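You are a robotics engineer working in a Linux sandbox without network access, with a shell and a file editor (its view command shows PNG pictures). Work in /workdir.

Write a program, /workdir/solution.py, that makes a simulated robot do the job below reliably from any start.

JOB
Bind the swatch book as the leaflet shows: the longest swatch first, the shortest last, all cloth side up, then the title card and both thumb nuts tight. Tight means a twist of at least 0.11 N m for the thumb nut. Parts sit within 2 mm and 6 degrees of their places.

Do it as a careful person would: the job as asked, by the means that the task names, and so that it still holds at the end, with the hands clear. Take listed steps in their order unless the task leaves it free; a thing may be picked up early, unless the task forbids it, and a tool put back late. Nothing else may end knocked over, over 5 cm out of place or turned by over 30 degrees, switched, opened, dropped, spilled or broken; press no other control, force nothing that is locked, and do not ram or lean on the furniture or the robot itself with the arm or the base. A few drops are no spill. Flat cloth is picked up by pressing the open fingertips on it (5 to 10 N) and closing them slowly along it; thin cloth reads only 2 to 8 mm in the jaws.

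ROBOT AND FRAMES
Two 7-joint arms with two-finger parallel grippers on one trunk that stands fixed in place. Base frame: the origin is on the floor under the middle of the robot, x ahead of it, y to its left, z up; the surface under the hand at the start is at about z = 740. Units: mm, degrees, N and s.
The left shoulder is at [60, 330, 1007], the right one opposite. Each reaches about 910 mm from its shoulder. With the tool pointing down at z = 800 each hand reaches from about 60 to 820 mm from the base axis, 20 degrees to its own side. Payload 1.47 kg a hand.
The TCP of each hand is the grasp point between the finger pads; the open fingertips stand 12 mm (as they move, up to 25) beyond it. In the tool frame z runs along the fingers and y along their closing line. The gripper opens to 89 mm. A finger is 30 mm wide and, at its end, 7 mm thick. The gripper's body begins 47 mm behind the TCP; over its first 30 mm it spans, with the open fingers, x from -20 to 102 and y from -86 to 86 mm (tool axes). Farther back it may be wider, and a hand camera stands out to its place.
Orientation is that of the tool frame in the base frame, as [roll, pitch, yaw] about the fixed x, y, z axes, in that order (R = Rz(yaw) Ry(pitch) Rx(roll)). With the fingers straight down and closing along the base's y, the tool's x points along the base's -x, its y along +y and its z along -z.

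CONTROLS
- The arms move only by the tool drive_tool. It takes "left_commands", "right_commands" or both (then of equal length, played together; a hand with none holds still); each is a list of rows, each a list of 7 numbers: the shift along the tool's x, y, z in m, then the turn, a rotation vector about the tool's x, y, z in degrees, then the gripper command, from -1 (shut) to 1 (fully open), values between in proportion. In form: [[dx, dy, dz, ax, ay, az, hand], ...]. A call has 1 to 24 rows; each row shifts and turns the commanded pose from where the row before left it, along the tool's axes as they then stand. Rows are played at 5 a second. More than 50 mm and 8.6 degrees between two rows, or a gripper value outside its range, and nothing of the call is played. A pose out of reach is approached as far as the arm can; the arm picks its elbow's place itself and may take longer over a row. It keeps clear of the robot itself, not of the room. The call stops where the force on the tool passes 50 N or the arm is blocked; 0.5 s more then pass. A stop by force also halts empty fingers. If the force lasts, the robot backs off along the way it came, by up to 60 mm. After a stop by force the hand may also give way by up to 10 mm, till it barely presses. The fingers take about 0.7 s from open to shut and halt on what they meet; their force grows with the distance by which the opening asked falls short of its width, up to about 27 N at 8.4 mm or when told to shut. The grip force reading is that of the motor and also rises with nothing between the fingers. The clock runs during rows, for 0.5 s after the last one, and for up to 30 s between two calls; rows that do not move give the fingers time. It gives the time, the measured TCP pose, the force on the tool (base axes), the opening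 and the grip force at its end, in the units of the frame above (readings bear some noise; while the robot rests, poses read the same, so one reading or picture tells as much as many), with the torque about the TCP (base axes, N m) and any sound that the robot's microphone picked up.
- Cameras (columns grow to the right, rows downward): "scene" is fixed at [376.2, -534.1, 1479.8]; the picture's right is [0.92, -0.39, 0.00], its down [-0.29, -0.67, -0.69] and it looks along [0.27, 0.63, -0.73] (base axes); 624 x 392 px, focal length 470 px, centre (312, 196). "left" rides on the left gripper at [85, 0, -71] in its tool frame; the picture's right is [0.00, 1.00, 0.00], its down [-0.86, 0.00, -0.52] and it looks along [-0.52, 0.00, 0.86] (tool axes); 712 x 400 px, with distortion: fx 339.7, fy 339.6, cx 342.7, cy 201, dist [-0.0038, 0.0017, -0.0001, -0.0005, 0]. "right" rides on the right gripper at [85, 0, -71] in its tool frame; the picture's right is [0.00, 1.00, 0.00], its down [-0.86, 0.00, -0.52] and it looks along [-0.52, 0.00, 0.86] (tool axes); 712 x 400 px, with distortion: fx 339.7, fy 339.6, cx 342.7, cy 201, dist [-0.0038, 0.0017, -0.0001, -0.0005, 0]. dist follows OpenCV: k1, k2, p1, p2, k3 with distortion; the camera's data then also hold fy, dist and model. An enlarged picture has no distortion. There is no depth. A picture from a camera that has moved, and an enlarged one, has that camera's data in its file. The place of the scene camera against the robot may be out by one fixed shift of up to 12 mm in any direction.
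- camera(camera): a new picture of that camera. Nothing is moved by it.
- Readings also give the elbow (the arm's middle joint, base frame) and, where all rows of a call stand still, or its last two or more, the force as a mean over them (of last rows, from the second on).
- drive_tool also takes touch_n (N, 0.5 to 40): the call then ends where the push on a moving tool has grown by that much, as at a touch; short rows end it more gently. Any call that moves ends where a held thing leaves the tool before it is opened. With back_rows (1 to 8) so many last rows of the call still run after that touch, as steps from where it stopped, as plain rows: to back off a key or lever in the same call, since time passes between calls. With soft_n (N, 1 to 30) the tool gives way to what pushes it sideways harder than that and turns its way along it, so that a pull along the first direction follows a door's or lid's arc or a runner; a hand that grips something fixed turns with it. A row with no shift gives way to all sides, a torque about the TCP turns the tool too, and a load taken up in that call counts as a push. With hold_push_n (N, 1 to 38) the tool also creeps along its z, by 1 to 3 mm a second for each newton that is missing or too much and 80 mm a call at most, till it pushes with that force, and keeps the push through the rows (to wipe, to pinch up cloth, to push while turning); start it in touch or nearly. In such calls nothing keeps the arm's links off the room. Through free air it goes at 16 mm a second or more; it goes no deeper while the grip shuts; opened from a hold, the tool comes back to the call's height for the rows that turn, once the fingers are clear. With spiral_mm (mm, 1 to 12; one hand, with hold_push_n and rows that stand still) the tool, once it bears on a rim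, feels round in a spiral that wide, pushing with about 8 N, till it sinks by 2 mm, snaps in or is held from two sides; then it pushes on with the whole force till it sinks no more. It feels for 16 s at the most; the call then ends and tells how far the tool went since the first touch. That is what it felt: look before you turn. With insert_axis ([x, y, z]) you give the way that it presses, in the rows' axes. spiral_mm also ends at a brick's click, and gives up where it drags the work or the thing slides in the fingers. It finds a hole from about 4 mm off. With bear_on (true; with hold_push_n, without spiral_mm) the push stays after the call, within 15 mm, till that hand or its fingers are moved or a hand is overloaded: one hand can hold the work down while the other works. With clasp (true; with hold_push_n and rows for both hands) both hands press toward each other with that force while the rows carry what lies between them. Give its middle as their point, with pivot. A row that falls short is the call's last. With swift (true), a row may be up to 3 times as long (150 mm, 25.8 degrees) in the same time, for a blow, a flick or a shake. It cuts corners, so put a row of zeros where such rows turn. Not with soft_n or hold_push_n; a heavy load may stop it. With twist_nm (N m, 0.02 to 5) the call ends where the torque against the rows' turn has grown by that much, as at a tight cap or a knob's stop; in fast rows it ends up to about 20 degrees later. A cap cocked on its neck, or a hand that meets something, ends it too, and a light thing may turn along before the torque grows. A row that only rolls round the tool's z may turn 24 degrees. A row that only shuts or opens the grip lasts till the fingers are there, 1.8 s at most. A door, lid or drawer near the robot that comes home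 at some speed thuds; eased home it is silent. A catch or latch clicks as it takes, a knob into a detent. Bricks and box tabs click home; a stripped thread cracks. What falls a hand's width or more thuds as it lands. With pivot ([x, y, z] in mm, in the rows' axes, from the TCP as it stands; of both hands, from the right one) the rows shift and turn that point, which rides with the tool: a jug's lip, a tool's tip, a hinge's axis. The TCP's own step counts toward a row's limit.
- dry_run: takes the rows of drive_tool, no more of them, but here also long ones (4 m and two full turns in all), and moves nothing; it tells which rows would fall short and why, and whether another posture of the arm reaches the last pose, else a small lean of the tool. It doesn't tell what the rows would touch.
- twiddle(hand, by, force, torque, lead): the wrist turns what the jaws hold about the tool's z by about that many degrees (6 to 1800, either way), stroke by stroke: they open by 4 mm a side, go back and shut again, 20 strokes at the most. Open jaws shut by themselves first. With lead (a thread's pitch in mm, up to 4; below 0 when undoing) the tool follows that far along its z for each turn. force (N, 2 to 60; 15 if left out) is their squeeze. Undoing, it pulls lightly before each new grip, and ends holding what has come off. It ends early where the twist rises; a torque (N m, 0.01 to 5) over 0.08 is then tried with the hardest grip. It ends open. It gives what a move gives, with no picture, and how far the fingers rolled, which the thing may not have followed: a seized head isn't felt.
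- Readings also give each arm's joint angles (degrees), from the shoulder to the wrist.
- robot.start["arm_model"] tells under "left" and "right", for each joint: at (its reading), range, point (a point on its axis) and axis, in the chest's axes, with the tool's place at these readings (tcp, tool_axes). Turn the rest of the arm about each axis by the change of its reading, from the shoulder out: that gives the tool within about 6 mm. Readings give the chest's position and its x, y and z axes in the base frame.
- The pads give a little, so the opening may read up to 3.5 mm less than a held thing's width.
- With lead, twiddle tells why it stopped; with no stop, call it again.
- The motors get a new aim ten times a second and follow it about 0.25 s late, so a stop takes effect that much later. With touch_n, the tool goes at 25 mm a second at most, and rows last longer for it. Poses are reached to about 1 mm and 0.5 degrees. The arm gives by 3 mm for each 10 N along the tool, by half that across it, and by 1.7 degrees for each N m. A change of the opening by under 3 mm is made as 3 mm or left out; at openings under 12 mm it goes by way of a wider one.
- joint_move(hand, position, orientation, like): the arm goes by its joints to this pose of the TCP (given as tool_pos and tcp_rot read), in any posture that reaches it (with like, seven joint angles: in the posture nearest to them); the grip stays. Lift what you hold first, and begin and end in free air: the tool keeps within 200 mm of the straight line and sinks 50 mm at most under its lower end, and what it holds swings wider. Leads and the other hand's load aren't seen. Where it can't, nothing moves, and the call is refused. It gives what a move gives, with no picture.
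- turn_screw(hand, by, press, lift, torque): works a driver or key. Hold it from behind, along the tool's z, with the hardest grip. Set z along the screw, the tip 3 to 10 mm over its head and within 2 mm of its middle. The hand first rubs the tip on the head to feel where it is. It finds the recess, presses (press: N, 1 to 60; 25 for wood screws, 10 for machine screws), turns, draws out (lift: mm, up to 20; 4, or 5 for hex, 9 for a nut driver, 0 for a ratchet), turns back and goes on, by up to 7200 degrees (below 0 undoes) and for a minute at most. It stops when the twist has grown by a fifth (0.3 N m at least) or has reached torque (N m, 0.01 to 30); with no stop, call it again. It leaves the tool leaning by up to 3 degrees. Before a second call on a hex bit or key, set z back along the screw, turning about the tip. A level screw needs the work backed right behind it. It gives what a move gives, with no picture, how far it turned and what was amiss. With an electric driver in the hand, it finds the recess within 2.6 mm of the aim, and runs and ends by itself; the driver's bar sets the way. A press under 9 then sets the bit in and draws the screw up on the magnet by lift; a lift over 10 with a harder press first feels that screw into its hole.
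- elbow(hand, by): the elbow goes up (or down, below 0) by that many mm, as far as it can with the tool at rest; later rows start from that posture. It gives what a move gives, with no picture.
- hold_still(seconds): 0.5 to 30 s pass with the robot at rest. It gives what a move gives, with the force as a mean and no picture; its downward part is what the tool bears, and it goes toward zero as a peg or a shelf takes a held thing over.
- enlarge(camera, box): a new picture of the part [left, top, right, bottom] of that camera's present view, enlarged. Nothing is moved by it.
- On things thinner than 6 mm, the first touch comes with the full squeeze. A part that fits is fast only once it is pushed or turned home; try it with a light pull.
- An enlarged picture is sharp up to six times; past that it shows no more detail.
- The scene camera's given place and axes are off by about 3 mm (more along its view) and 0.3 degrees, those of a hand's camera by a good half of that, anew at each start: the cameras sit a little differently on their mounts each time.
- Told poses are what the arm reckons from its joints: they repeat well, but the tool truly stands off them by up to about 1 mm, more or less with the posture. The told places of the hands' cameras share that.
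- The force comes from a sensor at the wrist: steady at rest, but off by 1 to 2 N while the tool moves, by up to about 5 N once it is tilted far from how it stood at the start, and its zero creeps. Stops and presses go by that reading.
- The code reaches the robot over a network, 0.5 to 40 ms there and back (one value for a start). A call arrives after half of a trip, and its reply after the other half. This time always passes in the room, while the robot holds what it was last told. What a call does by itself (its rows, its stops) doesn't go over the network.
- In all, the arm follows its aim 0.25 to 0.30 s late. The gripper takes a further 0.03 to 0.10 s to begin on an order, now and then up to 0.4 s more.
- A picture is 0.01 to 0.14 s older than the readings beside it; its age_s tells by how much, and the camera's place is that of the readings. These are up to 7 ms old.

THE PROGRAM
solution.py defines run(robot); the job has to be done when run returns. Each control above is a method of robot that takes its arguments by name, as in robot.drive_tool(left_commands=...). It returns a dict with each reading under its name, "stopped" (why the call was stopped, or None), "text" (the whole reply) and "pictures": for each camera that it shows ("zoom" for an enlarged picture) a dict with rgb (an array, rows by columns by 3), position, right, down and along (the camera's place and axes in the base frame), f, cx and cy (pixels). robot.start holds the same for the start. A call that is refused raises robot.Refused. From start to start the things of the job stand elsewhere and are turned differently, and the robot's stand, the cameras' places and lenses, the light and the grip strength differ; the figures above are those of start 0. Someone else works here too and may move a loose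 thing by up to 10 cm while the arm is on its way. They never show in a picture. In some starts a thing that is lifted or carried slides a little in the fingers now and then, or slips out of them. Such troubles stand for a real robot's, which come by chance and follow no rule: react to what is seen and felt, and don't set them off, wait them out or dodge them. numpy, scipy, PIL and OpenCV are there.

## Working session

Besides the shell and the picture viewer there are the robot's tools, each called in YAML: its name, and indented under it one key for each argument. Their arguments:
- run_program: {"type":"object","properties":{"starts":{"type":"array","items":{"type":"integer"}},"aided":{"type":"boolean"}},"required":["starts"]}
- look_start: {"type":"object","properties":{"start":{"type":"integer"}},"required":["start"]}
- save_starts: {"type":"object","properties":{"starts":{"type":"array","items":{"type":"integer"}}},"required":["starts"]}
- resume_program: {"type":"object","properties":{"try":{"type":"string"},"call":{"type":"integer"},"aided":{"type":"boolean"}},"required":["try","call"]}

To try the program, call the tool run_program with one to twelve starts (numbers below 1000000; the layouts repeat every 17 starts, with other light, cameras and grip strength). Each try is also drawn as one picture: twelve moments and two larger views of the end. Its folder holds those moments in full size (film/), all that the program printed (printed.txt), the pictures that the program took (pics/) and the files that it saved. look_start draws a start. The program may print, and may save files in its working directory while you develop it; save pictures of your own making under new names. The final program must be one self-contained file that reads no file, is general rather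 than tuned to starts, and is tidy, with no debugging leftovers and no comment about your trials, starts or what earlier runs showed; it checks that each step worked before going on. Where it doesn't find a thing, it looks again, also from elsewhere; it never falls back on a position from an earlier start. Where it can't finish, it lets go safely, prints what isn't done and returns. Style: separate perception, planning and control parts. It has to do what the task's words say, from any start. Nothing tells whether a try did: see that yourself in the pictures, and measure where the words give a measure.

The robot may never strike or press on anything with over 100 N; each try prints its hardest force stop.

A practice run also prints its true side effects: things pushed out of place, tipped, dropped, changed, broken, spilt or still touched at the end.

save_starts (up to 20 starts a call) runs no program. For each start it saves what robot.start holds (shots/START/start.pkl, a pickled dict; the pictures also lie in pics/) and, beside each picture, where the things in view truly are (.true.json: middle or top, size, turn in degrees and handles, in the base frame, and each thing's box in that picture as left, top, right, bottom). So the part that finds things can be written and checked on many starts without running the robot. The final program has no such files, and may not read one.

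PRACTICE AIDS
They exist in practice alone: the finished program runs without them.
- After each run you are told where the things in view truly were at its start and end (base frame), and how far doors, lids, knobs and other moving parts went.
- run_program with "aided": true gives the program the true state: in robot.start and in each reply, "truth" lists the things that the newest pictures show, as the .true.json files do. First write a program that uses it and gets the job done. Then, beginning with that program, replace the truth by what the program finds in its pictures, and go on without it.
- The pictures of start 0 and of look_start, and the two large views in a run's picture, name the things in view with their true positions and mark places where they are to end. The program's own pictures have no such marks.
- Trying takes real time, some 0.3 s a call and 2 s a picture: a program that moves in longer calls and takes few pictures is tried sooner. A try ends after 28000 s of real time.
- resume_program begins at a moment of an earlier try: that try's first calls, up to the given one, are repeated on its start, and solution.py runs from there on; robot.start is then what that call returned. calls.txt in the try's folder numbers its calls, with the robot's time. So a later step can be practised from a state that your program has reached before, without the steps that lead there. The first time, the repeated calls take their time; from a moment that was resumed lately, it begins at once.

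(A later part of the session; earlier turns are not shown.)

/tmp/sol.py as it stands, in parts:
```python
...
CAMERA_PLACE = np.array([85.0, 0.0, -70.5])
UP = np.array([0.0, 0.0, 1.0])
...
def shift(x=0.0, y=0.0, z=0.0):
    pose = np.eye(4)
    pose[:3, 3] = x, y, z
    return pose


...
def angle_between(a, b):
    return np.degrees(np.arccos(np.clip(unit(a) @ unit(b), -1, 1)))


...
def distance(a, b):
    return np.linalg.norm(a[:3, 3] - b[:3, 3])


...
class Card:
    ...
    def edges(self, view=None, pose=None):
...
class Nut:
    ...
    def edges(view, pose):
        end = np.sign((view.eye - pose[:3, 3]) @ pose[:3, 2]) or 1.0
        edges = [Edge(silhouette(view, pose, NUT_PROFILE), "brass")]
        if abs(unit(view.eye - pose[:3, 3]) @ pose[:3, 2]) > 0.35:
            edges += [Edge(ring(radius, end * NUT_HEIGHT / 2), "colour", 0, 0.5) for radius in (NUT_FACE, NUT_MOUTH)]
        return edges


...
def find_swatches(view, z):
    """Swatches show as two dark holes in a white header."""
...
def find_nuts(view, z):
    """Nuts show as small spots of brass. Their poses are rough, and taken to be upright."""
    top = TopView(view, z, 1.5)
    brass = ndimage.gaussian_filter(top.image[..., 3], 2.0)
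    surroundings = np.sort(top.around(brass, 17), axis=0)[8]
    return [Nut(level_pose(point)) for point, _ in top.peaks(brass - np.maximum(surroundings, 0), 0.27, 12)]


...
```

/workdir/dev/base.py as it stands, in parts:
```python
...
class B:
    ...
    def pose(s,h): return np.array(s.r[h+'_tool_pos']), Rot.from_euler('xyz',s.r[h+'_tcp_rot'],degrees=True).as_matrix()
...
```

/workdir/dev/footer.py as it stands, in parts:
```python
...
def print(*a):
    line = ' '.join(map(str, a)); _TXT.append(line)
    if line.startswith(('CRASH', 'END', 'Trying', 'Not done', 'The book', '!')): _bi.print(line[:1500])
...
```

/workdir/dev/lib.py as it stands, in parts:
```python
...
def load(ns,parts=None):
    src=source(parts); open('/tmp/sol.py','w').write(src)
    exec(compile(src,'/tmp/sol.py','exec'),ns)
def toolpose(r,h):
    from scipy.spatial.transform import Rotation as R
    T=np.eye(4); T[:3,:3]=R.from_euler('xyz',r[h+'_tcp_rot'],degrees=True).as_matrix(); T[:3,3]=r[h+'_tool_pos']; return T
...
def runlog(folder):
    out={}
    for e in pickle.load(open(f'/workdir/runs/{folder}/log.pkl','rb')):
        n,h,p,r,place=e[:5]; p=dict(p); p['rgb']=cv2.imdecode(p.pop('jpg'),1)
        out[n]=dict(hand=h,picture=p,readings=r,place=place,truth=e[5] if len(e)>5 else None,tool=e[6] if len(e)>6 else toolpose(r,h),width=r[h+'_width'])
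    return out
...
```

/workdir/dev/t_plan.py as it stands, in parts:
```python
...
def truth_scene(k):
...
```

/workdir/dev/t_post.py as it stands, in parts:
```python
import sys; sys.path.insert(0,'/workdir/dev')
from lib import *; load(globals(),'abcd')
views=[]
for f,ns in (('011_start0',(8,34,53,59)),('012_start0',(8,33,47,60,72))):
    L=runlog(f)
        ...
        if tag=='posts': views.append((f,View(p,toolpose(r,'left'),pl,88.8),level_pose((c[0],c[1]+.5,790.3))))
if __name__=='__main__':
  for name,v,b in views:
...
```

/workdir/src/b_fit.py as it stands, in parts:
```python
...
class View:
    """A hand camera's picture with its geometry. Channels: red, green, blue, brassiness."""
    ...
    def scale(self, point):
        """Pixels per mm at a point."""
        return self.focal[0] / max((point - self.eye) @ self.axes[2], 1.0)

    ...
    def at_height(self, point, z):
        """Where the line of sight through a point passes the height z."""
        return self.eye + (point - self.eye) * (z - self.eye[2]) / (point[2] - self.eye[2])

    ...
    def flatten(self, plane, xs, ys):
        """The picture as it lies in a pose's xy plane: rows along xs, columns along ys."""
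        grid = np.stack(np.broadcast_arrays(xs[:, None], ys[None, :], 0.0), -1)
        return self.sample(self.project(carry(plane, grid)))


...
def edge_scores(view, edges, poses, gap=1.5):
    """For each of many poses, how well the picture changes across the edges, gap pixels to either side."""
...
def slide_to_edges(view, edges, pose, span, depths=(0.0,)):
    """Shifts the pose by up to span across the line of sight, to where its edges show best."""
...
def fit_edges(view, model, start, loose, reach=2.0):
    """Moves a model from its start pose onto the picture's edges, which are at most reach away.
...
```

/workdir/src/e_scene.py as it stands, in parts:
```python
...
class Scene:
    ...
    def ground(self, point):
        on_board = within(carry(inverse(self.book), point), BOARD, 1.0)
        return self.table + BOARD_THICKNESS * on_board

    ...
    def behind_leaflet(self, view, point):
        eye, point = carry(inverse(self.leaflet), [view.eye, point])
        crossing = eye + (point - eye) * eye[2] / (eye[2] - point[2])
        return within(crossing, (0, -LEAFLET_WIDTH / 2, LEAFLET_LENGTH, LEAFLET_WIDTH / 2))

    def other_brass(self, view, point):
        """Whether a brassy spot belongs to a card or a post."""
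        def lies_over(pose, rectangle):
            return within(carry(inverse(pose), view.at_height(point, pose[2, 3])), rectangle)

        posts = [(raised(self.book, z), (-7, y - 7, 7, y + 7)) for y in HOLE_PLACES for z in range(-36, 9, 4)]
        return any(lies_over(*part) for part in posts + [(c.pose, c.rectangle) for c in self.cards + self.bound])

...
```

```bash
cd /workdir; cat > dev/t_nut.py <<'EOF'
import sys,time; sys.path.insert(0,'/workdir/dev')
from lib import *; from t_plan import *
def all_views():
    for f,k in (('011_start0',0),('012_start0',0)):
        for n,e in runlog(f).items():
            if e['picture']['f']<400: yield f'{f}#{n}',k,View(e['picture'],e['tool'],e['place'],e['width'])
    for k in (1,2,7,11):
        log=pickle.load(open(f'/workdir/runs/008_start{k}/log.pkl','rb'))
        for i,(tag,p,r,t) in enumerate(log):
            if tag.startswith('survey'): h=tag.split()[1]; yield f'008_{k}#{i}',k,View(p,toolpose(r,h),CAMERA_PLACE,88.8)
if __name__=='__main__':
  rows=[]; ims=[]
  for name,k,v in all_views():
    sc=truth_scene(k); found=set()
    for nut in find_nuts(v,756):
        spot=nut.pose[:3,3]; spot=v.at_height(spot,sc.ground(spot)+7)
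        d=[np.linalg.norm(n.pose[:2,3]-spot[:2]) for n in sc.nuts]; true=min(d)<10
        filt=sc.behind_leaflet(v,spot) or sc.other_brass(v,spot)
        g=shift(*spot); st=slide_to_edges(v,Nut.edges(v,g),g,6); f=fit_edges(v,Nut.edges,st,(3,3,1,1,1,1))
        f2=fit_edges(v,lambda *a:Nut.edges(*a)[:1],st,(3,3,1,1,1,1)); sc2=edge_scores(v,Nut.edges(v,f.pose)[:1],[f.pose],1.5)[0]/48
        err=min(np.linalg.norm(n.pose[:2,3]-f.pose[:2,3]) for n in sc.nuts)
        rows.append((true,filt,f.support,f2.support,sc2,name,spot,min(d),err,angle_between(v.eye-spot,UP),v.scale(spot)))
  for t in (True,False):
    print('TRUE' if t else 'FALSE')
    R=sorted([r for r in rows if r[0]==t and (t or not r[1])],key=lambda r:r[3]*(1 if t else -1))
    print(len(R))
    for r in R[:14]: print('filt' if r[1] else '    ','%.2f %.2f %.2f'%r[2:5],*r[5:7],'d%.1f e%.1f ang%.0f sc%.1f'%r[7:])
EOF
python dev/t_nut.py
```

```text
TRUE
65
     0.72 0.58 0.84 011_start0#16 [ 751.22 -121.92  756.  ] d1.6 e1.1 ang10 sc1.2
     0.69 0.58 0.83 012_start0#16 [ 751.33 -122.74  756.  ] d1.4 e2.0 ang10 sc1.1
     0.73 0.71 0.84 011_start0#16 [766.22 -19.92 756.  ] d2.4 e0.9 ang15 sc1.1
     0.74 0.71 0.83 012_start0#16 [766.33 -19.24 756.  ] d3.1 e1.4 ang16 sc1.1
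     0.81 0.71 0.96 008_1#20 [718.59 -61.68 756.  ] d3.1 e1.8 ang9 sc1.0
     0.65 0.71 0.38 011_start0#28 [762.68 -20.86 756.  ] d2.6 e0.4 ang18 sc2.3
     0.48 0.71 0.47 008_1#4 [715.06 -51.82 756.  ] d8.2 e4.2 ang45 sc1.1
     0.68 0.73 0.83 008_1#21 [720.13 -59.12 756.  ] d4.2 e3.5 ang12 sc1.1
     0.82 0.73 0.92 008_2#18 [ 584.76 -295.03  756.  ] d2.2 e0.9 ang16 sc1.0
     0.67 0.73 0.82 008_7#17 [478.94  14.12 747.  ] d6.0 e3.1 ang43 sc1.0
     0.65 0.73 0.84 008_7#22 [479.31  15.65 747.  ] d4.4 e2.1 ang5 sc1.0
     0.80 0.77 0.82 008_2#19 [ 666.55 -290.32  756.  ] d2.8 e0.6 ang9 sc1.0
     0.67 0.78 0.86 008_7#4 [480.87  24.26 747.  ] d4.3 e0.9 ang44 sc0.9
     0.77 0.79 0.71 011_start0#28 [ 749.18 -121.36  756.  ] d1.8 e0.9 ang20 sc2.3
FALSE
6
     0.38 0.56 0.67 008_2#2 [920.41 197.64 747.  ] d547.8 e551.6 ang50 sc1.0
     0.31 0.27 0.28 011_start0#18 [711.6   91.33 756.  ] d125.3 e119.8 ang41 sc1.2
     0.27 0.27 0.47 008_11#21 [686.69 163.7  756.  ] d310.6 e311.4 ang29 sc1.1
     0.22 0.25 0.30 011_start0#18 [737.1  110.83 756.  ] d135.7 e137.7 ang44 sc1.2
     0.28 0.23 0.29 012_start0#18 [712.99  92.23 756.  ] d125.5 e119.7 ang41 sc1.2
     0.26 0.21 0.33 012_start0#18 [736.99 111.73 756.  ] d136.6 e139.2 ang44 sc1.2
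```

```bash
cd /workdir; cat > dev/t_col.py <<'EOF'
import sys,time; sys.path.insert(0,'/workdir/dev')
from lib import *; from t_nut import *
def shade(view,pose):
    ys=np.arange(-20.,21)
    cloth,seen=view.flatten(pose,np.arange(-34.,-12),ys); head,seen2=view.flatten(pose,np.arange(-6.,11),np.arange(-11.,12))
    if seen.mean()<0.6: return None
    return np.log((cloth[seen][:,:3].mean(0)+5)/(head[...,:3].mean((0,1))+5))
D={}
for name,k,v in all_views():
    sc=truth_scene(k)
    for c in find_swatches(v,760):
        t=min(sc.cards,key=lambda x:distance(x.pose,c.pose))
        if distance(t.pose,c.pose)<8:
            s=shade(v,c.pose)
            if s is not None: D.setdefault(name[:6].split('#')[0],{}).setdefault(t.length,[]).append(s)
pickle.dump(D,open('/tmp/col.pkl','wb'))
EOF
python dev/t_col.py; cat > /tmp/t.py <<'EOF'
import pickle,numpy as np
np.set_printoptions(precision=2,suppress=True,linewidth=200)
D=pickle.load(open('/tmp/col.pkl','rb'))
for run,d in D.items():
  for w in (0.25,):
    f={L:np.array([x-x.mean()*(1-w) for x in s]) for L,s in d.items()}
    print(run,w)
    for L in sorted(f):
        own=np.linalg.norm(f[L][:,None]-f[L][None],axis=-1).max()
        oth=min((np.linalg.norm(f[L][:,None]-f[M][None],axis=-1).min(),M) for M in f if M!=L)
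        if run in('012_st','008_2') or own>0.6*oth[0]: print('  ',L,len(f[L]),np.mean(d[L],0),'own %.2f other %.2f %d'%(own,*oth))
EOF
python /tmp/t.py
```

```text
011_st 0.25
   102.0 8 [-1.3  -0.76 -0.68] own 0.22 other 0.22 150
   134.0 13 [-0.24 -0.43 -1.16] own 0.15 other 0.24 86
   198.0 8 [-0.86 -1.49 -1.35] own 0.20 other 0.23 70
012_st 0.25
   70.0 10 [-0.27 -0.64 -0.51] own 0.10 other 0.23 198
   86.0 6 [-0.3  -0.75 -1.07] own 0.08 other 0.24 134
   102.0 6 [-1.32 -0.77 -0.69] own 0.22 other 0.22 150
   118.0 2 [-0.89 -1.12 -0.69] own 0.11 other 0.22 150
   134.0 8 [-0.24 -0.43 -1.17] own 0.15 other 0.24 86
   150.0 2 [-0.93 -0.81 -0.5 ] own 0.04 other 0.22 118
   166.0 6 [-0.17 -0.2  -0.28] own 0.07 other 0.25 70
   182.0 6 [-1.15 -0.85 -1.03] own 0.08 other 0.27 102
   198.0 7 [-0.87 -1.49 -1.35] own 0.18 other 0.23 70
008_1 0.25
008_2 0.25
   70.0 4 [-0.24 -0.6  -0.48] own 0.04 other 0.24 166
   86.0 4 [-0.3  -0.76 -1.09] own 0.09 other 0.26 134
   102.0 2 [-1.39 -0.8  -0.72] own 0.03 other 0.33 150
   118.0 3 [-0.96 -1.21 -0.75] own 0.06 other 0.28 150
   134.0 4 [-0.23 -0.43 -1.16] own 0.11 other 0.26 86
   150.0 4 [-0.84 -0.71 -0.41] own 0.04 other 0.28 118
   166.0 6 [-0.19 -0.22 -0.29] own 0.01 other 0.24 70
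   182.0 2 [-1.21 -0.91 -1.09] own 0.01 other 0.38 150
   198.0 4 [-0.86 -1.49 -1.36] own 0.15 other 0.32 70
008_7 0.25
   198.0 6 [-0.8  -1.37 -1.24] own 0.19 other 0.27 70
008_11 0.25
   198.0 6 [-0.81 -1.37 -1.25] own 0.17 other 0.28 70
```

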